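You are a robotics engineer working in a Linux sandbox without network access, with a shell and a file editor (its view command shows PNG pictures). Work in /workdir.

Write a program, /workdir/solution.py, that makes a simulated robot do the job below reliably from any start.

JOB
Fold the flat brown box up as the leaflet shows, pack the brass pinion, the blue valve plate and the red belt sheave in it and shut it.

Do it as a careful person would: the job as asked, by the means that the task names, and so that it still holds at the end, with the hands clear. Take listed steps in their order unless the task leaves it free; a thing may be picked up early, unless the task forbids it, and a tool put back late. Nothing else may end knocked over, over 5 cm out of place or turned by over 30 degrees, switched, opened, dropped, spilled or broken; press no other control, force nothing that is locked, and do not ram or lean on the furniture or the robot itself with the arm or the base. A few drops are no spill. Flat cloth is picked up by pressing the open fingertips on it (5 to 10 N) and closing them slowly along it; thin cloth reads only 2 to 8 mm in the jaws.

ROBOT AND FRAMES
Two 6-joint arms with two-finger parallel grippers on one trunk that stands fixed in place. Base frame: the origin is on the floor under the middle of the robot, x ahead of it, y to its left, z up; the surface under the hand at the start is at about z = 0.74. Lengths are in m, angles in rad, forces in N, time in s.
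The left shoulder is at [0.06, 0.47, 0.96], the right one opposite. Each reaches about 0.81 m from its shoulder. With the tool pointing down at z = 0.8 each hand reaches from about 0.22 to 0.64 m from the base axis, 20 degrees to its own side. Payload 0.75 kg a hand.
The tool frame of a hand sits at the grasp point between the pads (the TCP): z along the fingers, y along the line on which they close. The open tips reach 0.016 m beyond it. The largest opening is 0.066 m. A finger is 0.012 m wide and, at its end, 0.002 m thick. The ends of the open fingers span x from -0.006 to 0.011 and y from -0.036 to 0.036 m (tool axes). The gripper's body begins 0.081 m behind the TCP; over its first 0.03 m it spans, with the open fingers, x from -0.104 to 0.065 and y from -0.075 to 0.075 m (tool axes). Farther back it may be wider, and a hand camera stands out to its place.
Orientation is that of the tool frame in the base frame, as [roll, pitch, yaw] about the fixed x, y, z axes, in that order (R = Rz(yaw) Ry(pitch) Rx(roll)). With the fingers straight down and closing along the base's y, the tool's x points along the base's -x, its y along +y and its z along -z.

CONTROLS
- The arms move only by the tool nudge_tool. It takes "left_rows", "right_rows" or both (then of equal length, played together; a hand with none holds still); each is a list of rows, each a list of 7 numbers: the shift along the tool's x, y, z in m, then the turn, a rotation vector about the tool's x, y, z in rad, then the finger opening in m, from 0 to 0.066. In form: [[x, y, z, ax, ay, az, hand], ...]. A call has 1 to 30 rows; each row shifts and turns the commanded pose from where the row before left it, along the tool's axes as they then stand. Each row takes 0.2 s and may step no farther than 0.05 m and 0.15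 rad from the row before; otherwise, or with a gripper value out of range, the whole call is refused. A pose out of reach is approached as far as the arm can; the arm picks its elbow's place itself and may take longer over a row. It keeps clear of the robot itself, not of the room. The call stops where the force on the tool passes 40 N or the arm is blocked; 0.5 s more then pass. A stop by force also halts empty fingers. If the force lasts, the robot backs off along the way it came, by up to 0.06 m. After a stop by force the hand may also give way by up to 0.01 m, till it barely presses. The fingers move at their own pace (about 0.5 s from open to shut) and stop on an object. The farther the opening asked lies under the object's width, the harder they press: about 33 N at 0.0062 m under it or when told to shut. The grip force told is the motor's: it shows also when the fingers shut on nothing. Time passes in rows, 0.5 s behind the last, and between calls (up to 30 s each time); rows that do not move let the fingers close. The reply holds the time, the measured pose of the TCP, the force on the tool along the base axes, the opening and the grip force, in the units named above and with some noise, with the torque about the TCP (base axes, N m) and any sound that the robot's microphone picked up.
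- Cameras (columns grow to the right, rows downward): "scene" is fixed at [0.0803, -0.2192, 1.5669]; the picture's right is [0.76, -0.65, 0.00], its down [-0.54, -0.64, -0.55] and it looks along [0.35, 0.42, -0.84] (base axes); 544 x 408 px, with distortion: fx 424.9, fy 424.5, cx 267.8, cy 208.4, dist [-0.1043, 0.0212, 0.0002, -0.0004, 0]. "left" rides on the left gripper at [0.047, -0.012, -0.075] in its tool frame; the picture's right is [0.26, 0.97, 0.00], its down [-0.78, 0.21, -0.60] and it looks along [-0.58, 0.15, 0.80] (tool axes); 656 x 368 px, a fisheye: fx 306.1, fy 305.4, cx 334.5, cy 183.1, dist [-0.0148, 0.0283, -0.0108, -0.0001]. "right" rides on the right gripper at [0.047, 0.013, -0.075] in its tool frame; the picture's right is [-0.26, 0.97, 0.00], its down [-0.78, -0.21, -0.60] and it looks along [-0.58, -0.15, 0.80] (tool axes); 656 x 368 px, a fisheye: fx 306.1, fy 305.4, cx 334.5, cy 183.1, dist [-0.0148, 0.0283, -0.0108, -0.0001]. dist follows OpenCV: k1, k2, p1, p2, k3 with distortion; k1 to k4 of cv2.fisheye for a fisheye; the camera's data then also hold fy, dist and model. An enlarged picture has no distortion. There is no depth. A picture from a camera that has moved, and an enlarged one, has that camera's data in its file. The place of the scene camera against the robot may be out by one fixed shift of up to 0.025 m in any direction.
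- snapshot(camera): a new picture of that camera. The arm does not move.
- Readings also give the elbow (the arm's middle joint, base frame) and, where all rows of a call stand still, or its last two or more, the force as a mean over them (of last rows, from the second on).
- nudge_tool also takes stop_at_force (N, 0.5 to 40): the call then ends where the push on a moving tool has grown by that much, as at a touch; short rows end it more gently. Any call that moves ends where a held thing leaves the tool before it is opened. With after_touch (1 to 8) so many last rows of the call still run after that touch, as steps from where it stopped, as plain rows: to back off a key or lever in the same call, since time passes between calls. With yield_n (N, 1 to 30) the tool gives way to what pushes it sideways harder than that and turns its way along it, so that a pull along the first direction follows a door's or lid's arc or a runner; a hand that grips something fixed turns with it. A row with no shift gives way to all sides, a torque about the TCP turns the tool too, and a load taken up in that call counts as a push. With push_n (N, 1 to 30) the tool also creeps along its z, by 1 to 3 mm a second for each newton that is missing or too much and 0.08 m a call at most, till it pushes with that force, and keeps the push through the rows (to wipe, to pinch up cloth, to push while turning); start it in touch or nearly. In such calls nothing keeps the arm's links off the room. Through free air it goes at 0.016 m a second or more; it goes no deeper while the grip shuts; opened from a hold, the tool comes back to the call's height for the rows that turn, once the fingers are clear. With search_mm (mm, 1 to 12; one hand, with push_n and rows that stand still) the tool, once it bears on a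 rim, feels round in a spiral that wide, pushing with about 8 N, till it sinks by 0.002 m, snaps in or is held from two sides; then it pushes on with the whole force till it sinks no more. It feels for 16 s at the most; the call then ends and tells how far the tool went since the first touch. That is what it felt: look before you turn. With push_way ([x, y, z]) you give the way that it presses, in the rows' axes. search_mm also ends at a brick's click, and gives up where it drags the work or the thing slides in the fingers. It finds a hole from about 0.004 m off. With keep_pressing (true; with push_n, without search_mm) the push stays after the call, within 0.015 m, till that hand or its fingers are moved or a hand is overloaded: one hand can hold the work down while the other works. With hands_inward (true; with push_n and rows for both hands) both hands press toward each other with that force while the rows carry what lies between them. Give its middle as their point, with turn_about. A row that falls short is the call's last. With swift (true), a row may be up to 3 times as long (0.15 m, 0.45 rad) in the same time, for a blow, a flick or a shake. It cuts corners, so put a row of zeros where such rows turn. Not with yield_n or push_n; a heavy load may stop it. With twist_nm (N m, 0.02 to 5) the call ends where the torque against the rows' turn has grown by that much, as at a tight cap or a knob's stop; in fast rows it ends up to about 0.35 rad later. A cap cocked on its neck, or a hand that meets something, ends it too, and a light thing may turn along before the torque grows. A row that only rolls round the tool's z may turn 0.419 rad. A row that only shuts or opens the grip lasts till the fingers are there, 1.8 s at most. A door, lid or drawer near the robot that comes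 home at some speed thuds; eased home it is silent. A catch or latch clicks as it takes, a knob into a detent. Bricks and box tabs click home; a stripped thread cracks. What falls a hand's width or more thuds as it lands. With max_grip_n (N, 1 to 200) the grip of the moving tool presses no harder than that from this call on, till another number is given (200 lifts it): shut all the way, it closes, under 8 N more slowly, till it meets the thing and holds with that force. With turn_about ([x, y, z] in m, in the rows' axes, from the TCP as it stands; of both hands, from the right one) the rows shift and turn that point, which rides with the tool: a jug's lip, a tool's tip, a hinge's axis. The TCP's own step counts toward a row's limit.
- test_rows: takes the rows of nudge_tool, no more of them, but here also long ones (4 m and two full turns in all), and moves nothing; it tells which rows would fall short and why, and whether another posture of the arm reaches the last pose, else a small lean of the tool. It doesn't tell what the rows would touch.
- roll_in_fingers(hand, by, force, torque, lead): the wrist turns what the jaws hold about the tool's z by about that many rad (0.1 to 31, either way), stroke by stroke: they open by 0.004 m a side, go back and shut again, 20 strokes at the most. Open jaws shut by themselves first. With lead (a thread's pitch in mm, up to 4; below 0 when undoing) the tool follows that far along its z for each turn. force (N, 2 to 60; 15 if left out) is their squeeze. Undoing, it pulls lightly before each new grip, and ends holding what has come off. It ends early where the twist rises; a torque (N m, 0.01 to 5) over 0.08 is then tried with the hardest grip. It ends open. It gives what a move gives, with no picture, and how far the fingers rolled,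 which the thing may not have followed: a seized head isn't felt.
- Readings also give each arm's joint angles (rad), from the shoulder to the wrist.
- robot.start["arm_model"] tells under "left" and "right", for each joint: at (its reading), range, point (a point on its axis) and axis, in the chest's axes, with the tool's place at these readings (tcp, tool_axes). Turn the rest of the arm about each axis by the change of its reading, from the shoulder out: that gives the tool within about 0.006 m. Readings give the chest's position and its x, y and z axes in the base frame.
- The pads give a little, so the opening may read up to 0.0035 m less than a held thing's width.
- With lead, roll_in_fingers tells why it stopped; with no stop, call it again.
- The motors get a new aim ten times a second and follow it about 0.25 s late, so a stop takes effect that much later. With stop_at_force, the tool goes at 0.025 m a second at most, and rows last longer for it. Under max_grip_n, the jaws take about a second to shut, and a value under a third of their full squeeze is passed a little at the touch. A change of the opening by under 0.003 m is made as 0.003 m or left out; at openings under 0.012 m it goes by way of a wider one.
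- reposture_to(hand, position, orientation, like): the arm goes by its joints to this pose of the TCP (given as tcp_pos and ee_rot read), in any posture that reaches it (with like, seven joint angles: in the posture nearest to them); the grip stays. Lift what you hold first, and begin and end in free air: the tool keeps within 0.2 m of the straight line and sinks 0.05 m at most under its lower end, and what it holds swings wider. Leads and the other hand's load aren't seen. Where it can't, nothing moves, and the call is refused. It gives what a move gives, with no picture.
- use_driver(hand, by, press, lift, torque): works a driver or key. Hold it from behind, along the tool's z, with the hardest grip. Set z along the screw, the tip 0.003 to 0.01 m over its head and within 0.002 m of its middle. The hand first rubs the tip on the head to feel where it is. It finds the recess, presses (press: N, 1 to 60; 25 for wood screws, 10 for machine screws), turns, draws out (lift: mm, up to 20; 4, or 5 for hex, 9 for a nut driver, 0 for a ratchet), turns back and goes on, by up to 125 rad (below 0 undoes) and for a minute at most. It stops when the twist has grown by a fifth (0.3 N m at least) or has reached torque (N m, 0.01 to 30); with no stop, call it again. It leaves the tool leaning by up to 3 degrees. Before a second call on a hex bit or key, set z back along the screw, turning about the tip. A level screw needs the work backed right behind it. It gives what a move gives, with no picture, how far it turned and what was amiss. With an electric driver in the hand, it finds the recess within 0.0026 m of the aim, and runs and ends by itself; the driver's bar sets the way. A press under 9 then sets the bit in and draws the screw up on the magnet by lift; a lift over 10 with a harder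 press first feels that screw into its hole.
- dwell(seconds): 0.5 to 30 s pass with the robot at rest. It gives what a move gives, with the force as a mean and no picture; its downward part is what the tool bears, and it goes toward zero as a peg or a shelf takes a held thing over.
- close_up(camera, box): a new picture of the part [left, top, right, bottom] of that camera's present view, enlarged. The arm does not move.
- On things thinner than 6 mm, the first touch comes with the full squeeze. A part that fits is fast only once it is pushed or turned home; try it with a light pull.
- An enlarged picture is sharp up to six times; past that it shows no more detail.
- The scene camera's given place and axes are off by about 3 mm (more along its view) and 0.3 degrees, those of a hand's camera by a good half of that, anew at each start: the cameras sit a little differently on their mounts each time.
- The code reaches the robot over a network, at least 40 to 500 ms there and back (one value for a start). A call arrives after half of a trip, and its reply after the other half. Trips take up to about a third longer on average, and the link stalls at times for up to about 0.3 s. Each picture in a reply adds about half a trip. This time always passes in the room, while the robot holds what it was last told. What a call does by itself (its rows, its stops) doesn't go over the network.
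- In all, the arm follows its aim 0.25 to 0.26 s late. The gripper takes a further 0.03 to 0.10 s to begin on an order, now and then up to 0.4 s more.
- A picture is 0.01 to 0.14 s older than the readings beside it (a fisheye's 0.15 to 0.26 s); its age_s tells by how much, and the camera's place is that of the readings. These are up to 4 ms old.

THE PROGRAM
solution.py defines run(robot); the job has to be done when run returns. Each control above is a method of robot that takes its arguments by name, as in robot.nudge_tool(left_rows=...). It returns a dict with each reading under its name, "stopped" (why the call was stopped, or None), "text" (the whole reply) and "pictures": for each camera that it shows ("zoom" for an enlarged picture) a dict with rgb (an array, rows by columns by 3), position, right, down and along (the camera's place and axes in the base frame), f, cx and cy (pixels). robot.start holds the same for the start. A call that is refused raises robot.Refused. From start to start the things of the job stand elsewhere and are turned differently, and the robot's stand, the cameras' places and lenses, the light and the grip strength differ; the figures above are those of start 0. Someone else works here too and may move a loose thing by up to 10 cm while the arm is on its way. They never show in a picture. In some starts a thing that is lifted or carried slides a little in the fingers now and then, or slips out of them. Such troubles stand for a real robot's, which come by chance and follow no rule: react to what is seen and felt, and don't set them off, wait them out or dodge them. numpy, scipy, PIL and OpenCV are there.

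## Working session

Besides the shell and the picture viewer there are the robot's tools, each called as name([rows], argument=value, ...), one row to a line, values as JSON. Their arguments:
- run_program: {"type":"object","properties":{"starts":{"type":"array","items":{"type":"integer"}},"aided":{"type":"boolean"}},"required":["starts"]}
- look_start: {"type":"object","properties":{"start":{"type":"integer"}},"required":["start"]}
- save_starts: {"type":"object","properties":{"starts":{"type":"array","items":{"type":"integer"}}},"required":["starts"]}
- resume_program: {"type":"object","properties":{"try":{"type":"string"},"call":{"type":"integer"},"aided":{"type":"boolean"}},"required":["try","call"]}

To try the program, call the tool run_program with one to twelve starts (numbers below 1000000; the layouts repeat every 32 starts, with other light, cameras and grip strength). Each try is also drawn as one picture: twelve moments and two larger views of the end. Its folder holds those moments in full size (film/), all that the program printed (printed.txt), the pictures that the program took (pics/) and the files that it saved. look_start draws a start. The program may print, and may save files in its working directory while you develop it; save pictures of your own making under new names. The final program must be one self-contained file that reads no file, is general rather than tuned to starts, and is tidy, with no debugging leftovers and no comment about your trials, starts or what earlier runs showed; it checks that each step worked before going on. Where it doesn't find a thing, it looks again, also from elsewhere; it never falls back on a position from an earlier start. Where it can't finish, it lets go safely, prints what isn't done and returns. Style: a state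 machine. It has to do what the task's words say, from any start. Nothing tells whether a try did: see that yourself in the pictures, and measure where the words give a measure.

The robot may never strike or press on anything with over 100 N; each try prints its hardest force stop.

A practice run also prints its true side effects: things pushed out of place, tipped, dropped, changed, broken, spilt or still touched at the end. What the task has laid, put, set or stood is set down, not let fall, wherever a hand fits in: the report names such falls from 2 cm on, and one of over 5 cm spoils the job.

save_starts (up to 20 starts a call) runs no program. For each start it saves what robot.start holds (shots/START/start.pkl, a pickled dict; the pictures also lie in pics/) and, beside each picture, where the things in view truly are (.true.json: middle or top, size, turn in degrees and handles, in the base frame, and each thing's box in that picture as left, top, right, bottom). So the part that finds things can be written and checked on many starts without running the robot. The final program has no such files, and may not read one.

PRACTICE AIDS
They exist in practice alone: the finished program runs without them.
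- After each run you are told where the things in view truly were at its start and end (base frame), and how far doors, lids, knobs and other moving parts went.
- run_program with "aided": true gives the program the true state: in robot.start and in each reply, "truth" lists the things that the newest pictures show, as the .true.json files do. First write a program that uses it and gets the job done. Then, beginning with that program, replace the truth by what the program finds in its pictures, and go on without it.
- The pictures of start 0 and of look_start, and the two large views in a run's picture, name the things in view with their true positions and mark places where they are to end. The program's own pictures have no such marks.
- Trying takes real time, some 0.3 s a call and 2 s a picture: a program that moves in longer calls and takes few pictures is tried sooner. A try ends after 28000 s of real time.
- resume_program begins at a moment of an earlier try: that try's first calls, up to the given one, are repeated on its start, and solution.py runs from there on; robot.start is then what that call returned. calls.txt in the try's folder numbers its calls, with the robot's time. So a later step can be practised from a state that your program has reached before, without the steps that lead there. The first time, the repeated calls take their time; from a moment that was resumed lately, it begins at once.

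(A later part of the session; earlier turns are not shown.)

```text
truly, at the start (base frame, m): flat brown box middle [0.411, 0.187, 0.741], turned -3.0 degrees; brass pinion middle [0.419, -0.052, 0.749], turned -142.0 degrees; flat brown box inside top [0.411, 0.189, 0.743], turned -3.0 degrees; blue valve plate middle [0.505, -0.053, 0.749], turned -42.0 degrees; red belt sheave middle [0.612, -0.159, 0.749], turned 105.0 degrees; flat brown box inner wall middle [0.403, 0.037, 0.741], turned to 0.0 degrees (shut 90.0, open 0.0); flat brown box wall top middle [0.404, 0.062, 0.741], turned to -0.0 degrees (shut 90.0, open 0.0); flat brown box front wall middle [0.406, 0.088, 0.741], turned to -0.0 degrees (shut 90.0, open 0.0); flat brown box left front ear middle [0.292, 0.092, 0.741], turned to -0.0 degrees (shut 90.0, open 0.0); flat brown box left side middle [0.297, 0.193, 0.741], turned to 0.0 degrees (shut 90.0, open 0.0); flat brown box right front ear middle [0.519, 0.08, 0.741], turned to -0.0 degrees (shut 90.0, open 0.0); flat brown box left back ear middle [0.302, 0.292, 0.741], turned to 0.0 degrees (shut 90.0, open 0.0); flat brown box back wall middle [0.416, 0.286, 0.741], turned to -0.0 degrees (shut 90.0, open 0.0); flat brown box right side middle [0.525, 0.181, 0.741], turned to 0.0 degrees (shut 90.0, open 0.0); flat brown box left lid wing middle [0.317, 0.389, 0.741], turned to 0.0 degrees (shut 90.0, open 0.0); flat brown box lid middle [0.421, 0.38, 0.741], turned to 0.0 degrees (shut 90.0, open 0.0)
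truly, at the end (base frame, m): flat brown box middle [0.395, -0.013, 0.741], turned 0.0 degrees; flat brown box wall top middle [0.395, -0.087, 0.787], turned to 89.4 degrees (shut 90.0, open 0.0); flat brown box front wall middle [0.395, -0.09, 0.764], turned to 89.3 degrees (shut 90.0, open 0.0); flat brown box lid flap middle [0.395, -0.079, 0.769], turned to 86.9 degrees (shut 90.0, open 0.0); flat brown box inner wall middle [0.395, -0.083, 0.764], turned to 89.7 degrees (shut 90.0, open 0.0); flat brown box lid middle [0.395, -0.006, 0.787], turned to 92.6 degrees (shut 90.0, open 0.0); flat brown box left side middle [0.304, -0.013, 0.764], turned to 89.8 degrees (shut 90.0, open 0.0); flat brown box right lid wing middle [0.482, -0.009, 0.77], turned to 91.4 degrees (shut 90.0, open 0.0); flat brown box right side middle [0.487, -0.014, 0.764], turned to 89.8 degrees (shut 90.0, open 0.0); flat brown box back wall middle [0.396, 0.064, 0.764], turned to 87.2 degrees (shut 90.0, open 0.0); leaflet middle [0.734, 0.172, 0.873], turned -108.0 degrees
truly, parts that move: flat brown box inner wall turns from 90 (shut) to 0 (open) degrees: 0 at the start, 0 to 101.2 on the way, 89.7 at the end; flat brown box wall top turns from 90 (shut) to 0 (open) degrees: -0 at the start, -0 to 97 on the way, 89.4 at the end; flat brown box front wall turns from 90 (shut) to 0 (open) degrees: -0 at the start, -0 to 89.6 on the way, 89.3 at the end; flat brown box left front ear turns from 90 (shut) to 0 (open) degrees: -0 at the start, -41.7 to 132.2 on the way, 89.6 at the end; flat brown box left side turns from 90 (shut) to 0 (open) degrees: 0 at the start, 0 to 150.1 on the way, 89.8 at the end; flat brown box right front ear turns from 90 (shut) to 0 (open) degrees: -0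 at the start, -42 to 141.6 on the way, 89.6 at the end; flat brown box left back ear turns from 90 (shut) to 0 (open) degrees: 0 at the start, -41.7 to 142.9 on the way, 89.3 at the end; flat brown box back wall turns from 90 (shut) to 0 (open) degrees: -0 at the start, -0.1 to 90.6 on the way, 87.2 at the end
The box is folded, packed and shut.
fS=90 nS=90 fFE=90 nFE=90 fBE=91 nBE=89 FW=89 WT=89 IW=90 BW=87 L=93 fW=91 nW=93 FL=87 real 887

start 180: the program ran to its end; ended at 662 s after 328 calls; force stops 0; side effects: none; picture: runs/132_start180/film.png
truly, at the start (base frame, m): flat brown box middle [0.386, 0.183, 0.741], turned -9.0 degrees; brass pinion middle [0.226, -0.136, 0.749], turned 80.0 degrees; flat brown box inside top [0.386, 0.185, 0.743], turned -9.0 degrees; blue valve plate middle [0.467, -0.103, 0.749], turned 178.0 degrees; red belt sheave middle [0.307, -0.099, 0.749], turned -169.0 degrees; flat brown box back wall middle [0.401, 0.281, 0.741], turned to -0.0 degrees (shut 90.0, open 0.0); flat brown box right back ear middle [0.513, 0.263, 0.741], turned to 0.0 degrees (shut 90.0, open 0.0); flat brown box inner wall middle [0.363, 0.034, 0.741], turned to 0.0 degrees (shut 90.0, open 0.0); flat brown box right side middle [0.498, 0.166, 0.741], turned to 0.0 degrees (shut 90.0, open 0.0); flat brown box wall top middle [0.367, 0.059, 0.741], turned to -0.0 degrees (shut 90.0, open 0.0); flat brown box lid middle [0.415, 0.374, 0.741], turned to 0.0 degrees (shut 90.0, open 0.0); flat brown box right lid wing middle [0.518, 0.361, 0.741], turned to 0.0 degrees (shut 90.0, open 0.0); flat brown box left back ear middle [0.288, 0.298, 0.741], turned to 0.0 degrees (shut 90.0, open 0.0); flat brown box front wall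 middle [0.37, 0.085, 0.741], turned to -0.0 degrees (shut 90.0, open 0.0); flat brown box left side middle [0.273, 0.2, 0.741], turned to 0.0 degrees (shut 90.0, open 0.0); flat brown box left front ear middle [0.257, 0.1, 0.741], turned to -0.0 degrees (shut 90.0, open 0.0)
truly, at the end (base frame, m): flat brown box wall top middle [0.394, -0.096, 0.787], turned to 90.3 degrees (shut 90.0, open 0.0); flat brown box front wall middle [0.393, -0.099, 0.764], turned to 89.3 degrees (shut 90.0, open 0.0); flat brown box lid flap middle [0.394, -0.088, 0.769], turned to 86.7 degrees (shut 90.0, open 0.0); flat brown box inner wall middle [0.394, -0.092, 0.764], turned to 88.8 degrees (shut 90.0, open 0.0); flat brown box lid middle [0.395, -0.015, 0.787], turned to 92.7 degrees (shut 90.0, open 0.0); flat brown box left lid wing middle [0.309, -0.016, 0.77], turned to 92.9 degrees (shut 90.0, open 0.0); flat brown box left side middle [0.304, -0.02, 0.764], turned to 89.5 degrees (shut 90.0, open 0.0); flat brown box right side middle [0.487, -0.025, 0.764], turned to 89.5 degrees (shut 90.0, open 0.0); flat brown box back wall middle [0.397, 0.055, 0.764], turned to 87.2 degrees (shut 90.0, open 0.0); flat brown box left back ear middle [0.331, 0.053, 0.764], turned to 89.3 degrees (shut 90.0, open 0.0); leaflet middle [0.729, 0.211, 0.873], turned -94.0 degrees
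truly, parts that move: flat brown box back wall turns from 90 (shut) to 0 (open) degrees: -0 at the start, -0.5 to 90.6 on the way, 87.2 at the end; flat brown box right back ear turns from 90 (shut) to 0 (open) degrees: 0 at the start, -40.7 to 131.4 on the way, 89.3 at the end; flat brown box inner wall turns from 90 (shut) to 0 (open) degrees: 0 at the start, -0.6 to 108.8 on the way, 88.8 at the end; flat brown box right side turns from 90 (shut) to 0 (open) degrees: 0 at the start, 0 to 150.1 on the way, 89.5 at the end; flat brown box wall top turns from 90 (shut) to 0 (open) degrees: -0 at the start, -0.1 to 97.3 on the way, 90.3 at the end; flat brown box lid turns from 90 (shut) to 0 (open) degrees: 0 at the start, -0.1 to 92.7 on the way, 92.7 at the end; flat brown box right lid wing turns from 90 (shut) to 0 (open) degrees: 0 at the start, 0 to 166.1 on the way, 94.6 at the end; flat brown box left back ear turns from 90 (shut) to 0 (open) degrees: 0 at the start, -31.4 to 139.2 on the way, 89.3 at the end
The box is folded, packed and shut.
fS=90 nS=90 fFE=90 nFE=90 fBE=89 nBE=89 FW=89 WT=90 IW=89 BW=87 L=93 fW=95 nW=93 FL=87 real 877

start 182: the program ran to its end; ended at 643 s after 306 calls; force stops 0; side effects: none; picture: runs/132_start182/film.png
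truly, at the start (base frame, m): flat brown box middle [0.406, 0.016, 0.741], turned 33.0 degrees; brass pinion middle [0.528, -0.201, 0.749], turned -115.0 degrees; flat brown box inside top [0.405, 0.017, 0.743], turned 33.0 degrees; blue valve plate middle [0.609, -0.194, 0.749], turned 90.0 degrees; red belt sheave middle [0.344, -0.203, 0.749], turned -76.0 degrees; flat brown box back wall middle [0.352, 0.099, 0.741], turned to -0.0 degrees (shut 90.0, open 0.0); flat brown box left front ear middle [0.366, -0.132, 0.741], turned to -0.0 degrees (shut 90.0, open 0.0); flat brown box inner wall middle [0.488, -0.11, 0.741], turned to 0.0 degrees (shut 90.0, open 0.0); flat brown box lid middle [0.3, 0.178, 0.741], turned to -0.0 degrees (shut 90.0, open 0.0); flat brown box left back ear middle [0.257, 0.036, 0.741], turned to 0.0 degrees (shut 90.0, open 0.0); flat brown box wall top middle [0.474, -0.089, 0.741], turned to -0.0 degrees (shut 90.0, open 0.0); flat brown box right back ear middle [0.447, 0.161, 0.741], turned to 0.0 degrees (shut 90.0, open 0.0); flat brown box left lid wing middle [0.212, 0.123, 0.741], turned to 0.0 degrees (shut 90.0, open 0.0); flat brown box right lid wing middle [0.386, 0.237, 0.741], turned to 0.0 degrees (shut 90.0, open 0.0); flat brown box front wall middle [0.46, -0.067, 0.741], turned to -0.0 degrees (shut 90.0, open 0.0); flat brown box left side middle [0.31, -0.046, 0.741], turned to 0.0 degrees (shut 90.0, open 0.0)
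truly, at the end (base frame, m): flat brown box middle [0.396, -0.013, 0.741], turned -1.0 degrees; flat brown box wall top middle [0.395, -0.087, 0.786], turned to 90.7 degrees (shut 90.0, open 0.0); flat brown box front wall middle [0.395, -0.09, 0.764], turned to 89.3 degrees (shut 90.0, open 0.0); flat brown box inner wall middle [0.395, -0.083, 0.764], turned to 88.4 degrees (shut 90.0, open 0.0); flat brown box lid flap middle [0.395, -0.078, 0.766], turned to 85.9 degrees (shut 90.0, open 0.0); flat brown box lid middle [0.396, -0.006, 0.785], turned to 93.7 degrees (shut 90.0, open 0.0); flat brown box left lid wing middle [0.31, -0.008, 0.768], turned to 94.0 degrees (shut 90.0, open 0.0); flat brown box left side middle [0.304, -0.012, 0.764], turned to 89.5 degrees (shut 90.0, open 0.0); flat brown box right lid wing middle [0.481, -0.01, 0.768], turned to 94.6 degrees (shut 90.0, open 0.0); flat brown box right side middle [0.487, -0.014, 0.764], turned to 91.6 degrees (shut 90.0, open 0.0); flat brown box back wall middle [0.397, 0.065, 0.764], turned to 87.4 degrees (shut 90.0, open 0.0)
truly, parts that move: flat brown box back wall turns from 90 (shut) to 0 (open) degrees: -0 at the start, -0.1 to 90.6 on the way, 87.4 at the end; flat brown box left front ear turns from 90 (shut) to 0 (open) degrees: -0 at the start, -39.9 to 129.8 on the way, 89.6 at the end; flat brown box inner wall turns from 90 (shut) to 0 (open) degrees: 0 at the start, 0 to 107.7 on the way, 88.4 at the end; flat brown box lid turns from 90 (shut) to 0 (open) degrees: -0 at the start, -0.1 to 93.7 on the way, 93.7 at the end; flat brown box left back ear turns from 90 (shut) to 0 (open) degrees: 0 at the start, -39.9 to 130.8 on the way, 90.2 at the end; flat brown box wall top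 turns from 90 (shut) to 0 (open) degrees: -0 at the start, -0.1 to 97.8 on the way, 90.7 at the end; flat brown box right back ear turns from 90 (shut) to 0 (open) degrees: 0 at the start, -40.5 to 121.5 on the way, 94.5 at the end; flat brown box left lid wing turns from 90 (shut) to 0 (open) degrees: 0 at the start, 0 to 163.8 on the way, 94 at the end
The box is folded, packed and shut.
fS=92 nS=90 fFE=90 nFE=90 fBE=94 nBE=90 FW=89 WT=91 IW=88 BW=87 L=94 fW=95 nW=94 FL=86 real 883

start 183: the program ran to its end; ended at 615 s after 298 calls; force stops 0; side effects: none; picture: runs/132_start183/film.png
truly, at the start (base frame, m): flat brown box middle [0.467, 0.204, 0.741], turned 9.0 degrees; brass pinion middle [0.579, -0.119, 0.749], turned 6.0 degrees; flat brown box inside top [0.467, 0.206, 0.743], turned 9.0 degrees; blue valve plate middle [0.469, -0.115, 0.749], turned 179.0 degrees; red belt sheave middle [0.327, -0.078, 0.749], turned -12.0 degrees; flat brown box left side middle [0.354, 0.186, 0.741], turned to 0.0 degrees (shut 90.0, open 0.0); flat brown box left back ear middle [0.339, 0.284, 0.741], turned to 0.0 degrees (shut 90.0, open 0.0); flat brown box left front ear middle [0.37, 0.086, 0.741], turned to -0.0 degrees (shut 90.0, open 0.0); flat brown box back wall middle [0.451, 0.302, 0.741], turned to -0.0 degrees (shut 90.0, open 0.0); flat brown box front wall middle [0.482, 0.106, 0.741], turned to -0.0 degrees (shut 90.0, open 0.0); flat brown box wall top middle [0.487, 0.081, 0.741], turned to -0.0 degrees (shut 90.0, open 0.0); flat brown box inner wall middle [0.491, 0.056, 0.741], turned to 0.0 degrees (shut 90.0, open 0.0); flat brown box left lid wing middle [0.333, 0.382, 0.741], turned to 0.0 degrees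 (shut 90.0, open 0.0); flat brown box right side middle [0.58, 0.222, 0.741], turned to 0.0 degrees (shut 90.0, open 0.0); flat brown box lid middle [0.437, 0.395, 0.741], turned to 0.0 degrees (shut 90.0, open 0.0); flat brown box right back ear middle [0.564, 0.32, 0.741], turned to 0.0 degrees (shut 90.0, open 0.0)
truly, at the end (base frame, m): flat brown box wall top middle [0.393, -0.086, 0.787], turned to 87.1 degrees (shut 90.0, open 0.0); flat brown box front wall middle [0.393, -0.09, 0.764], turned to 89.3 degrees (shut 90.0, open 0.0); flat brown box lid flap middle [0.393, -0.078, 0.769], turned to 86.9 degrees (shut 90.0, open 0.0); flat brown box inner wall middle [0.393, -0.083, 0.765], turned to 92.0 degrees (shut 90.0, open 0.0); flat brown box lid middle [0.393, -0.006, 0.787], turned to 92.6 degrees (shut 90.0, open 0.0); flat brown box left lid wing middle [0.307, -0.008, 0.77], turned to 93.7 degrees (shut 90.0, open 0.0); flat brown box left side middle [0.302, -0.012, 0.764], turned to 89.8 degrees (shut 90.0, open 0.0); flat brown box right side middle [0.485, -0.014, 0.764], turned to 89.8 degrees (shut 90.0, open 0.0); flat brown box back wall middle [0.394, 0.065, 0.764], turned to 87.2 degrees (shut 90.0, open 0.0); leaflet middle [0.775, 0.19, 0.873], turned -89.0 degrees
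truly, parts that move: flat brown box left side turns from 90 (shut) to 0 (open) degrees: 0 at the start, 0 to 147.7 on the way, 89.8 at the end; flat brown box left back ear turns from 90 (shut) to 0 (open) degrees: 0 at the start, -32.2 to 129.9 on the way, 89.4 at the end; flat brown box left front ear turns from 90 (shut) to 0 (open) degrees: -0 at the start, -32.2 to 139.2 on the way, 89.6 at the end; flat brown box back wall turns from 90 (shut) to 0 (open) degrees: -0 at the start, -0.1 to 90.6 on the way, 87.2 at the end; flat brown box front wall turns from 90 (shut) to 0 (open) degrees: -0 at the start, -0 to 90.3 on the way, 89.3 at the end; flat brown box wall top turns from 90 (shut) to 0 (open) degrees: -0 at the start, -0.1 to 97.4 on the way, 87.1 at the end; flat brown box inner wall turns from 90 (shut) to 0 (open) degrees: 0 at the start, -0.9 to 100 on the way, 92 at the end; flat brown box left lid wing turns from 90 (shut) to 0 (open) degrees: 0 at the start, 0 to 163.6 on the way, 93.7 at the end
The box is folded, packed and shut.
fS=90 nS=90 fFE=90 nFE=90 fBE=89 nBE=89 FW=89 WT=87 IW=92 BW=87 L=93 fW=95 nW=94 FL=87 real 835

start 184: the program ran to its end; ended at 636 s after 301 calls; force stops 0; side effects: none; picture: runs/132_start184/film.png
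truly, at the start (base frame, m): flat brown box middle [0.449, 0.104, 0.741], turned 5.0 degrees; brass pinion middle [0.519, -0.194, 0.749], turned -149.0 degrees; flat brown box inside top [0.449, 0.105, 0.743], turned 5.0 degrees; blue valve plate middle [0.428, -0.156, 0.749], turned -5.0 degrees; red belt sheave middle [0.604, -0.146, 0.749], turned 140.0 degrees; flat brown box left side middle [0.336, 0.094, 0.741], turned to 0.0 degrees (shut 90.0, open 0.0); flat brown box left back ear middle [0.328, 0.193, 0.741], turned to 0.0 degrees (shut 90.0, open 0.0); flat brown box left front ear middle [0.344, -0.007, 0.741], turned to -0.0 degrees (shut 90.0, open 0.0); flat brown box back wall middle [0.441, 0.203, 0.741], turned to -0.0 degrees (shut 90.0, open 0.0); flat brown box front wall middle [0.458, 0.005, 0.741], turned to -0.0 degrees (shut 90.0, open 0.0); flat brown box wall top middle [0.46, -0.021, 0.741], turned to -0.0 degrees (shut 90.0, open 0.0); flat brown box inner wall middle [0.462, -0.046, 0.741], turned to 0.0 degrees (shut 90.0, open 0.0); flat brown box left lid wing middle [0.329, 0.291, 0.741], turned to 0.0 degrees (shut 90.0, open 0.0); flat brown box lid middle [0.433, 0.296, 0.741], turned to 0.0 degrees (shut 90.0, open 0.0); flat brown box right side middle [0.563, 0.113, 0.741], turned to 0.0 degrees (shut 90.0, open 0.0); flat brown box right back ear middle [0.555, 0.212, 0.741], turned to 0.0 degrees (shut 90.0, open 0.0)
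truly, at the end (base frame, m): flat brown box wall top middle [0.387, -0.09, 0.786], turned to 92.0 degrees (shut 90.0, open 0.0); flat brown box front wall middle [0.387, -0.093, 0.764], turned to 89.3 degrees (shut 90.0, open 0.0); flat brown box lid flap middle [0.387, -0.082, 0.769], turned to 86.9 degrees (shut 90.0, open 0.0); flat brown box inner wall middle [0.387, -0.086, 0.764], turned to 87.1 degrees (shut 90.0, open 0.0); flat brown box lid middle [0.387, -0.009, 0.787], turned to 92.5 degrees (shut 90.0, open 0.0); flat brown box left side middle [0.296, -0.017, 0.764], turned to 89.4 degrees (shut 90.0, open 0.0); flat brown box right side middle [0.479, -0.016, 0.764], turned to 89.7 degrees (shut 90.0, open 0.0); flat brown box back wall middle [0.387, 0.061, 0.764], turned to 87.2 degrees (shut 90.0, open 0.0)
truly, parts that move: flat brown box left side turns from 90 (shut) to 0 (open) degrees: 0 at the start, 0 to 147.8 on the way, 89.4 at the end; flat brown box left back ear turns from 90 (shut) to 0 (open) degrees: 0 at the start, -32.4 to 139.2 on the way, 89.3 at the end; flat brown box left front ear turns from 90 (shut) to 0 (open) degrees: -0 at the start, -32.4 to 132.4 on the way, 89.6 at the end; flat brown box back wall turns from 90 (shut) to 0 (open) degrees: -0 at the start, -0.3 to 90.6 on the way, 87.2 at the end; flat brown box front wall turns from 90 (shut) to 0 (open) degrees: -0 at the start, -0 to 90.5 on the way, 89.3 at the end; flat brown box wall top turns from 90 (shut) to 0 (open) degrees: -0 at the start, -0.1 to 98.5 on the way, 92 at the end; flat brown box inner wall turns from 90 (shut) to 0 (open) degrees: 0 at the start, 0 to 104.9 on the way, 87.1 at the end; flat brown box left lid wing turns from 90 (shut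) to 0 (open) degrees: 0 at the start, 0 to 159.8 on the way, 92.9 at the end
The box is folded, packed and shut.
fS=90 nS=89 fFE=90 nFE=90 fBE=90 nBE=89 FW=89 WT=92 IW=87 BW=87 L=92 fW=92 nW=93 FL=87 real 857

start 187: the program ran to its end; ended at 640 s after 305 calls; force stops 0; side effects: none; picture: runs/132_start187/film.png
truly, at the start (base frame, m): flat brown box middle [0.42, 0.14, 0.741], turned -23.0 degrees; brass pinion middle [0.602, -0.184, 0.749], turned -65.0 degrees; flat brown box inside top [0.42, 0.141, 0.743], turned -23.0 degrees; blue valve plate middle [0.392, -0.085, 0.749], turned 43.0 degrees; red belt sheave middle [0.52, -0.142, 0.749], turned 5.0 degrees; flat brown box left side middle [0.315, 0.185, 0.741], turned to 0.0 degrees (shut 90.0, open 0.0); flat brown box left front ear middle [0.275, 0.091, 0.741], turned to -0.0 degrees (shut 90.0, open 0.0); flat brown box inner wall middle [0.36, 0.001, 0.741], turned to 0.0 degrees (shut 90.0, open 0.0); flat brown box front wall middle [0.38, 0.048, 0.741], turned to -0.0 degrees (shut 90.0, open 0.0); flat brown box wall top middle [0.37, 0.025, 0.741], turned to -0.0 degrees (shut 90.0, open 0.0); flat brown box right front ear middle [0.484, 0.001, 0.741], turned to -0.0 degrees (shut 90.0, open 0.0); flat brown box left back ear middle [0.354, 0.275, 0.741], turned to 0.0 degrees (shut 90.0, open 0.0); flat brown box back wall middle [0.459, 0.231, 0.741], turned to -0.0 degrees (shut 90.0, open 0.0); flat brown box right side middle [0.525, 0.095, 0.741], turned to 0.0 degrees (shut 90.0, open 0.0); flat brown box right back ear middle [0.563, 0.185, 0.741], turned to 0.0 degrees (shut 90.0, open 0.0); flat brown box left lid wing middle [0.401, 0.361,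 0.741], turned to 0.0 degrees (shut 90.0, open 0.0)
truly, at the end (base frame, m): flat brown box inside top [0.401, -0.016, 0.743], turned 0.0 degrees; flat brown box wall top middle [0.401, -0.092, 0.786], turned to 93.4 degrees (shut 90.0, open 0.0); flat brown box front wall middle [0.401, -0.095, 0.764], turned to 89.4 degrees (shut 90.0, open 0.0); flat brown box inner wall middle [0.401, -0.088, 0.764], turned to 85.7 degrees (shut 90.0, open 0.0); flat brown box lid flap middle [0.401, -0.083, 0.763], turned to 84.9 degrees (shut 90.0, open 0.0); flat brown box lid middle [0.401, -0.011, 0.784], turned to 94.7 degrees (shut 90.0, open 0.0); flat brown box left side middle [0.309, -0.018, 0.764], turned to 90.1 degrees (shut 90.0, open 0.0); flat brown box left lid wing middle [0.315, -0.014, 0.767], turned to 94.8 degrees (shut 90.0, open 0.0); flat brown box right lid wing middle [0.486, -0.013, 0.767], turned to 95.3 degrees (shut 90.0, open 0.0); flat brown box right side middle [0.492, -0.018, 0.764], turned to 90.7 degrees (shut 90.0, open 0.0); flat brown box back wall middle [0.401, 0.059, 0.764], turned to 87.4 degrees (shut 90.0, open 0.0); leaflet middle [0.757, 0.241, 0.873], turned -93.0 degrees
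truly, parts that move: flat brown box left side turns from 90 (shut) to 0 (open) degrees: 0 at the start, 0 to 150.2 on the way, 90.1 at the end; flat brown box left front ear turns from 90 (shut) to 0 (open) degrees: -0 at the start, -41.7 to 130.6 on the way, 89.6 at the end; flat brown box inner wall turns from 90 (shut) to 0 (open) degrees: 0 at the start, 0 to 108.4 on the way, 85.7 at the end; flat brown box front wall turns from 90 (shut) to 0 (open) degrees: -0 at the start, -0 to 90.7 on the way, 89.4 at the end; flat brown box wall top turns from 90 (shut) to 0 (open) degrees: -0 at the start, -0.1 to 98.2 on the way, 93.4 at the end; flat brown box right front ear turns from 90 (shut) to 0 (open) degrees: -0 at the start, -43.6 to 136.3 on the way, 89.6 at the end; flat brown box left back ear turns from 90 (shut) to 0 (open) degrees: 0 at the start, -41.6 to 139.9 on the way, 89.4 at the end; flat brown box back wall turns from 90 (shut) to 0 (open) degrees: -0 at the start, -0.2 to 90.6 on the way, 87.4 at the end
Carrying the blue valve plate: a move was cut short: stopped in row 6 (right hand): the held thing left the tool; the commanded pose is now the measured one
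The box is folded, packed and shut.
fS=91 nS=90 fFE=90 nFE=90 fBE=94 nBE=89 FW=89 WT=93 IW=86 BW=87 L=95 fW=95 nW=95 FL=85 real 860
```

```bash
cd /workdir && dev/final && awk 'length>122' solution.py | wc -l && sed -n 1,440p solution.py
```

```text
1986 solution.py
python3.13: No module named pyflakes
3
"""Folds the flat mailer box, packs three parts in it and shuts it."""
import re
from collections import Counter, namedtuple
from contextlib import suppress
from enum import Enum
from functools import partial

import cv2
import numpy as np
from scipy.ndimage import map_coordinates
from scipy.spatial.transform import Rotation

TABLE = 0.74
UP = np.array([0.0, 0.0, 1.0])


class Trouble(Exception):
    """A step did not work out."""


def unit(v):
    v = np.asarray(v, float)
    return v / np.linalg.norm(v, axis=-1, keepdims=True)


def rotation(vector):
    return Rotation.from_rotvec(vector).as_matrix()


def rotvec(matrix):
    return Rotation.from_matrix(matrix).as_rotvec()


def rz(a):
    c, s = np.cos(a), np.sin(a)
    return np.array([[c, -s, 0], [s, c, 0], [0, 0, 1.0]])


def ry(a):
    c, s = np.cos(a), np.sin(a)
    return np.array([[c, 0, s], [0, 1.0, 0], [-s, 0, c]])


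def sin(degrees):
    return np.sin(np.radians(degrees))


def cos(degrees):
    return np.cos(np.radians(degrees))


def wrap(a):
    return (a + np.pi) % (2 * np.pi) - np.pi


def tool_axes(along, closing):
    """Tool orientation with the fingers along one direction, closing as nearly as may be along the other."""
    z = unit(along)
    y = unit(closing - z * np.dot(closing, z))
    return np.stack([np.cross(y, z), y, z], 1)


# The blank: outlines in mm in the frame of its base (u across, v toward the lid, w up)

HALF = 0.0015
MIDDLE = 63
SIDE = [(91.5, -75), (136.5, -75), (136.5, 75), (91.5, 75)]
FRONT_EAR = [(94, -73.5), (94, -133), (125, -133), (135, -113), (135, -73.5)]
BACK_EAR = [(94, 73.5), (135, 73.5), (135, 105), (125, 125.5), (94, 125.5)]
WING = [(86, 127.5), (92, 129), (98, 132), (107, 140.5), (116, 152.5), (124.5, 168), (124.5, 244), (86, 258)]


def mirrored(outline):
    return [(-u, v) for u, v in outline[::-1]]


def symmetric(half):
    return half + mirrored(half)


# name: parent, a point on the crease, the axis about which it folds up, outline
PANELS = {
    "base": (None, (0, 0), (0, 0), symmetric([(91.5, -76.5), (91.5, 76.5)])),
    "far side": ("base", (91.5, 0), (0, -1), SIDE),
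    "near side": ("base", (-91.5, 0), (0, 1), mirrored(SIDE)),
    "far front ear": ("far side", (0, -73.5), (-1, 0), FRONT_EAR),
    "near front ear": ("near side", (0, -73.5), (-1, 0), mirrored(FRONT_EAR)),
    "far back ear": ("far side", (0, 73.5), (1, 0), BACK_EAR),
    "near back ear": ("near side", (0, 73.5), (1, 0), mirrored(BACK_EAR)),
    "front wall": ("base", (0, -76.5), (-1, 0), symmetric([(93, -123), (93, -83), (91.5, -76.5)])),
    "wall top": ("front wall", (0, -121.5), (-1, 0), symmetric([(88.5, -128.2), (88.5, -121.5)])),
    "inner wall": ("wall top", (0, -128.2), (-1, 0),
                   symmetric([(33, -172.5), (34, -176), (66, -176), (67, -172.5), (85.5, -172.5), (88.5, -128.2)])),
    "back wall": ("base", (0, 76.5), (1, 0), symmetric([(91.5, 76.5), (91.5, 123)])),
    "lid": ("back wall", (0, 121.5), (1, 0), symmetric([(88, 121.5), (88, 266.5)])),
    "far wing": ("lid", (86, 0), (0, -1), WING),
    "near wing": ("lid", (-86, 0), (0, 1), mirrored(WING)),
    "flap": ("lid", (0, 265), (1, 0), symmetric([(83, 265), (71, 302)])),
}
NAMES = list(PANELS)
CREASES = NAMES[1:]


def carried_by(name):
    """The creases between a panel and the base."""
    return [] if name == "base" else [name] + carried_by(PANELS[name][0])


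def margin(u, v):
    """How far a point of the blank keeps from its cuts and creases, in mm."""
    return max(cv2.pointPolygonTest(np.float32(panel[3]), (u, v), True) for panel in PANELS.values())


def outline_samples(spacing=3.0):
    rows = []
    for index, name in enumerate(NAMES):
        corners = np.array(PANELS[name][3], float)
        for a, b in zip(corners, np.roll(corners, -1, 0)):
            length = np.linalg.norm(b - a)
            t = (b - a) / length
            rows += [(index, *(a + t * s), t[1], -t[0]) for s in np.arange(2, length - 1.9, spacing)]
    rows = np.array(rows)
    flat = np.zeros(len(rows))
    return rows[:, 0].astype(int), np.c_[rows[:, 1:3] / 1000, flat], np.c_[rows[:, 3:], flat]


def panel_raster(name):
    """The panel drawn at two pixels a mm, with the middle of the base at row 400 and column 300."""
    image = np.zeros((1040, 600), np.uint8)
    cv2.fillPoly(image, [np.int32((np.array(PANELS[name][3]) * 2 + (300, 400)) * 16)], 1, shift=4)
    return image.astype(bool)


EDGE_PANEL, EDGE_POINT, EDGE_NORMAL = outline_samples()
RASTERS = [panel_raster(name) for name in NAMES]
CARRIES = np.array([[crease in carried_by(name) for crease in CREASES] for name in NAMES])


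class Box:
    """Where the box is and how far each crease is folded (degrees)."""

    def __init__(self, x=0.0, y=0.0, yaw=0.0):
        self.origin = np.array([x, y, TABLE + HALF])
        self.axes = rz(yaw)
        self.angle = dict.fromkeys(CREASES, 0.0)

    @property
    def yaw(self):
        return np.arctan2(self.axes[1, 0], self.axes[0, 0])

    @property
    def footprint(self):
        corners = [self.on(name, *corner)[:2] for name in NAMES for corner in PANELS[name][3]]
        return cv2.convexHull(np.float32(corners))[:, 0]

    def copy(self, angles=()):
        other = Box()
        other.origin, other.axes, other.angle = self.origin.copy(), self.axes.copy(), {**self.angle, **dict(angles)}
        return other

    def frame(self, name):
        """Rotation and shift that take a panel from the flat blank to its place."""
        if name == "base":
            return self.axes, self.origin
        parent, pivot, axis, _ = PANELS[name]
        axes, shift = self.frame(parent)
        pivot = np.array([*pivot, 0]) / 1000
        turned = axes @ rotation(np.array([*axis, 0]) * np.radians(self.angle[name]))
        return turned, shift + (axes - turned) @ pivot

    def at(self, u, v, w):
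        """The place at u and v from the middle of the base and w over its underside, in mm."""
        return self.origin + self.axes @ (np.array([u, v, w]) / 1000 - HALF * UP)

    def local(self, point):
        return (self.axes.T @ (point - self.origin) + HALF * UP) * 1000

    def way(self, u, v, w):
        return self.axes @ np.array([u, v, w], float)

    def on(self, name, u, v, w=0.0):
        """The place of a point of the blank, w mm off the panel's middle toward its inner face."""
        axes, shift = self.frame(name)
        return shift + axes @ np.array([u, v, w]) / 1000

    def cast(self, eye, rays):
        """For each ray from the eye: the nearest panel that it hits (or -1) and how far along the ray."""
        hit, depth = np.full(len(rays), -1), np.full(len(rays), np.inf)
        for index, name in enumerate(NAMES):
            axes, shift = self.frame(name)
            start, way = axes.T @ (eye - shift), rays @ axes
            for height in (-HALF, 0, HALF):
                far = (height - start[2]) / (way[:, 2] + 1e-12)
                cell = np.rint(np.clip((start[:2] + way[:, :2] * far[:, None]) * 2000 + (300, 400), 0, (599, 1039)))
                met = RASTERS[index][cell[:, 1].astype(int), cell[:, 0].astype(int)] & (far > 0) & (far < depth)
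                hit[met], depth[met] = index, far[met]
        return hit, depth


# The arms. A pose is that of the point where the shut fingertips meet.

UPPER_ARM, BEND, FOREARM, HAND = 0.30586, 0.1961, 0.300, 0.1997
TIP = np.array([0.0025, 0.0, 0.016])
OPEN = 0.066
LOWEST = np.array([-3.0, -1.75, 0.40, -3.0, -1.78, -3.0])
HIGHEST = np.array([3.0, 1.20, 3.00, 3.0, 2.14, 3.0])
STIFFNESS = np.array([73.0, 280.0, 215.0, 58.0, 85.0, 25.0])
FRICTION = np.array([4.7, 12.5, 8.0, 2.0, 1.5, 5.0]) / 1000
SAG = np.array([0.0, -8.0, 3.0, 0.0, -2.5, 0.0]) / 1000

Step = namedtuple("Step", "q opening force")


class OutOfReach(Trouble):
    pass


class Arm:
    """One arm: its kinematics, what is known of its errors, and the steps that it is to take next."""

    def __init__(self, name, reply):
        self.name = name
        self.side = 1 if name == "left" else -1
        self.shoulder = np.array([0.06, 0.47 * self.side, reply["chest position"][2]])
        self.home = np.array([0.38, 0.06 + 0.28 * self.side, TABLE + 0.2])
        self.signs = np.array([-1, 1, 1, -1, 1, -1.0]) if name == "left" else np.ones(6)
        self.offset, self.shift, self.bias = np.zeros(6), np.zeros(3), SAG.copy()
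        self.read(reply)
        self.anchor(self.opening)
        self.adrift = False

    def chain(self, q):
        """Fingertip pose and Jacobian of a faultless arm."""
        waist = rz(q[0])
        elbow = self.shoulder + waist @ ry(q[1] + BEND)[:, 2] * UPPER_ARM
        forearm = waist @ ry(q[1] + q[2])
        wrist = elbow + forearm[:, 2] * FOREARM
        rolled = forearm @ rz(q[3])
        axes = rolled @ ry(q[4]) @ rz(q[5])
        tip = wrist + axes @ (TIP + HAND * UP)
        turns = np.array([UP, waist[:, 1], waist[:, 1], forearm[:, 2], rolled[:, 1], axes[:, 2]])
        points = np.array([self.shoulder, self.shoulder, elbow, wrist, wrist, wrist])
        return tip, axes, np.vstack([np.cross(turns, tip - points).T, turns.T])

    def place(self, q):
        """The true pose at these joint readings."""
        tip, axes, _ = self.chain(q + self.offset)
        return tip + self.shift, axes

    def solve(self, tip, axes, near):
        """The joint readings, nearest to those given, at which the true pose is this one."""
        d = tip - self.shift - axes @ (TIP + HAND * UP) - self.shoulder
        c = (d @ d - UPPER_ARM ** 2 - FOREARM ** 2) / (2 * UPPER_ARM * FOREARM)
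        if abs(c) > 1:
            raise OutOfReach(f"the {self.name} arm does not reach {np.round(tip, 3)}")
        bend = np.arccos(c)
        q1 = np.arctan2(d[1], d[0])
        q2 = np.arctan2(np.hypot(d[0], d[1]), d[2]) - np.arctan2(FOREARM * np.sin(bend), UPPER_ARM + FOREARM * c) - BEND
        m = (rz(q1) @ ry(q2 + bend + BEND)).T @ axes
        q4, q5, q6 = np.arctan2(m[1, 2], m[0, 2]), np.arccos(np.clip(m[2, 2], -1, 1)), np.arctan2(m[2, 1], -m[2, 0])
        both = wrap(np.array([[q1, q2, bend + BEND, q4, q5, q6],
                              [q1, q2, bend + BEND, q4 + np.pi, -q5, q6 + np.pi]]) - self.offset)
        q = min(both, key=lambda q: np.abs(q - near).sum())
        if (q < LOWEST).any() or (q > HIGHEST).any():
            raise OutOfReach(f"the {self.name} arm meets a joint limit at {np.round(tip, 3)}")
        return q

    def stretch(self, tip, axes):
        """How far the wrist is from the shoulder at this pose."""
        return np.linalg.norm(tip - (HAND + TIP[2]) * axes[:, 2] - self.shoulder)

    def read(self, reply):
        """Blends the readings of the joints and of the tool into one set of joint angles."""
        joints = reply[self.name + "_joint angles"]
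        q = np.array(joints[:2] + joints[3:]) * self.signs
        tip, axes, jacobian = self.chain(q)
        told = Rotation.from_euler("xyz", reply[self.name + "_ee_rot"]).as_matrix()
        miss = np.r_[reply[self.name + "_tcp_pos"] + axes @ TIP - tip, rotvec(told @ axes.T)]
        weight = 1 / np.array([0.0003] * 3 + [0.002] * 3)
        system = np.vstack([jacobian * weight[:, None], np.eye(6) / 0.0007])
        self.q = q + np.linalg.lstsq(system, np.r_[miss * weight, np.zeros(6)], rcond=None)[0]
        self.opening = reply[self.name + "_gripper_width"]
        self.force = np.array(reply[self.name + "_contact_force"])

    def anchor(self, opening):
        """Takes the pose that the arm reads for the robot's own aim, until a rest in free air tells better."""
        self.aim, self.way, self.steps, self.adrift = self.q.copy(), np.zeros(6), [], True
        self.done = Step(self.q.copy(), min(opening, OPEN), np.zeros(3))

    @property
    def last(self):
        return self.steps[-1] if self.steps else self.done

    @property
    def pose(self):
        return self.place(self.q)

    @property
    def target(self):
        return self.place(self.last.q)

    @property
    def miss(self):
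        return self.pose[0] - self.place(self.done.q)[0]

    def line(self, tip=None, axes=None, opening=None, force=None, pace=0.02, rows=1):
        """Queues a straight move, pace m a row. The force is what the tool is to press with at its end."""
        first = self.last
        start, was = self.target
        tip, axes = start if tip is None else np.asarray(tip), was if axes is None else axes
        opening = first.opening if opening is None else opening
        force = first.force if force is None else np.asarray(force, float)
        turn = rotvec(was.T @ axes)
        rows = max(rows, int(np.ceil(max(np.linalg.norm(tip - start), 0.25 * np.linalg.norm(turn)) / pace)))
        for share in np.arange(1, rows + 1) / rows:
            q = self.solve(start + (tip - start) * share, was @ rotation(turn * share), self.last.q)
            self.steps.append(Step(q, opening, first.force + (force - first.force) * share))

    def swing(self, tip, axes, opening=None):
        """Queues a move by the joints that eases to its end."""
        first = self.last
        q = self.solve(tip, axes, first.q * [1, 1, 1, 0.3, 0, 0.3] + [0, 0, 0, 0, 1, 0])
        probes = [self.chain(first.q + (q - first.q) * share) for share in np.linspace(0, 1, 9)]
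        rows = 2 + int(8 * max(max(np.linalg.norm(b[0] - a[0]) / 0.042, np.linalg.norm(rotvec(a[1].T @ b[1])) / 0.13)
                               for a, b in zip(probes, probes[1:])))
        shares = np.cumsum(np.minimum(np.arange(rows, 0, -1) ** 2, 6))
        self.steps += [Step(first.q + (q - first.q) * share, first.opening if opening is None else opening, np.zeros(3))
                       for share in shares / shares[-1]]

    def wait(self, rows=1, opening=None):
        self.steps += [self.last if opening is None else self.last._replace(opening=opening)] * rows

    def command(self, step):
        """The joint aims that bring the arm to a step against its friction, its sag and the load."""
        was, now = (s.q + self.chain(s.q)[2][:3].T @ s.force / STIFFNESS for s in (self.done, step))
        if step.force[2] < -15 and np.allclose(step.q, self.done.q, atol=1e-4):
            was = step.q
        self.way, self.done = np.clip(self.way + (now - was) / 0.001, -1, 1), step
        return now + self.bias + FRICTION * self.way

    def learn(self):
        """Takes note of how far from its aim a free arm has come to rest."""
        if self.done.force.any() or self.target[0][2] < TABLE + 0.015:
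            return
        if self.adrift:
            self.aim, self.adrift = self.aim + self.q - self.done.q, False
        elif np.linalg.norm(self.miss) < 0.012:
            self.bias = self.bias + 0.5 * (self.done.q - self.q)

    def row(self, aim, opening):
        (tip, axes, _), (new_tip, new_axes, _) = self.chain(self.aim), self.chain(aim)
        self.aim = aim
        shift = axes.T @ (new_tip - new_axes @ TIP - tip) + TIP
        return [*map(float, shift), *map(float, rotvec(axes.T @ new_axes)), float(np.clip(opening, 0, OPEN))]

    def parts(self, aim):
        """Into how many rows the way to this aim has to be cut."""
        (tip, axes, _), (new_tip, new_axes, _) = self.chain(self.aim), self.chain(aim)
        return 1 + int(max(np.linalg.norm(new_tip - tip) / 0.045, np.linalg.norm(rotvec(axes.T @ new_axes)) / 0.14))


class Arms:
    """Plays the queued steps of both arms together."""

    def __init__(self, robot):
        self.robot, self.reply, self.clicks = robot, robot.start, 0
        self.left, self.right = self.both = Arm("left", robot.start), Arm("right", robot.start)

    def take(self, reply):
        self.reply = reply
        for arm in self.both:
            arm.read(reply)

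    def untwist(self, arm):
        """Leaves it to the robot to take a free arm home whose wrist has flipped."""
        if abs(arm.q[3]) > 1.4 and arm.q[4] < 0.1 and arm.pose[0][2] > TABLE + 0.05:
            usual = self.robot.start[arm.name + "_joint angles"]
            self.take(self.robot.reposture_to(hand=arm.name, position=arm.home.tolist(),
                                              orientation=[np.pi, 0.0, np.pi], like=usual))
            arm.anchor(arm.opening)

    def level(self):
        """Lets the arm with fewer steps wait for the other."""
        longest = max(len(arm.steps) for arm in self.both)
        for arm in self.both:
            arm.wait(longest - len(arm.steps))

    def rows(self, plan):
        """One call's rows from the start of the plan, and for each row the entry of the plan that it leads to."""
        rows, entries = {arm.name + "_rows": [] for arm in self.both}, []
        for index, entry in enumerate(plan):
            parts = max(arm.parts(aim) for arm, (aim, _) in zip(self.both, entry))
            if len(entries) + parts > 30:
                break
            for left in range(parts, 0, -1):
                for arm, (aim, opening) in zip(self.both, entry):
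                    rows[arm.name + "_rows"].append(arm.row(arm.aim + (aim - arm.aim) / left, opening))
            entries += [index] * parts
        return rows, entries

    def play(self, carrying=False):
        """Card that slips from between the fingers stops a call too; the move then goes on."""
        travelling = [arm for arm in self.both if np.abs(arm.last.q - arm.done.q).max() > 0.05 and not carrying]
        idle = [arm for arm in self.both if not arm.steps]
        self.level()
        plan = [[(arm.aim if arm in idle else arm.command(step), step.opening) for arm, step in zip(self.both, steps)]
                for steps in zip(self.left.steps, self.right.steps)]
        for arm in self.both:
            arm.steps = []
        slips = 0
        while plan:
            rows, entries = self.rows(plan)
            self.take(self.robot.nudge_tool(**rows))
            barred = re.search(r".*(out of reach|would meet).*", self.reply["text"])
            stop = self.reply["stopped"] or (barred[0] if barred else "")
            self.clicks += str(self.reply.get("heard")).count("click")
            if not stop:
                plan = plan[entries[-1] + 1:]
                continue
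            row = re.search(r"row (\d+)", stop)
            plan = plan[entries[min(int(row[1]), len(entries)) - 1 if row else -1]:]
            if carrying or slips > 10 or "held thing" not in stop:
                for arm, (_, opening) in zip(self.both, plan[0]):
                    arm.anchor(opening)
                raise Trouble(f"a move was cut short: {stop}")
            slips += 1
            for arm in self.both:
                arm.aim = arm.q.copy()
        for arm in travelling:
            arm.learn()


# Sight: the box's outline in the pictures tells its place, its creases and the errors of the arms

BOX, FOLDS = slice(0, 6), slice(6, 20)
JOINTS = {"left": slice(20, 26), "right": slice(35, 41)}
SHIFT = {"left": slice(26, 29), "right": slice(41, 44)}
MOUNT = {"left": slice(29, 35), "right": slice(44, 50), "scene": slice(50, 56)}
BLUR = slice(56, 62)
AREA = np.array([[0.15, -0.55], [0.85, 0.75]])
```

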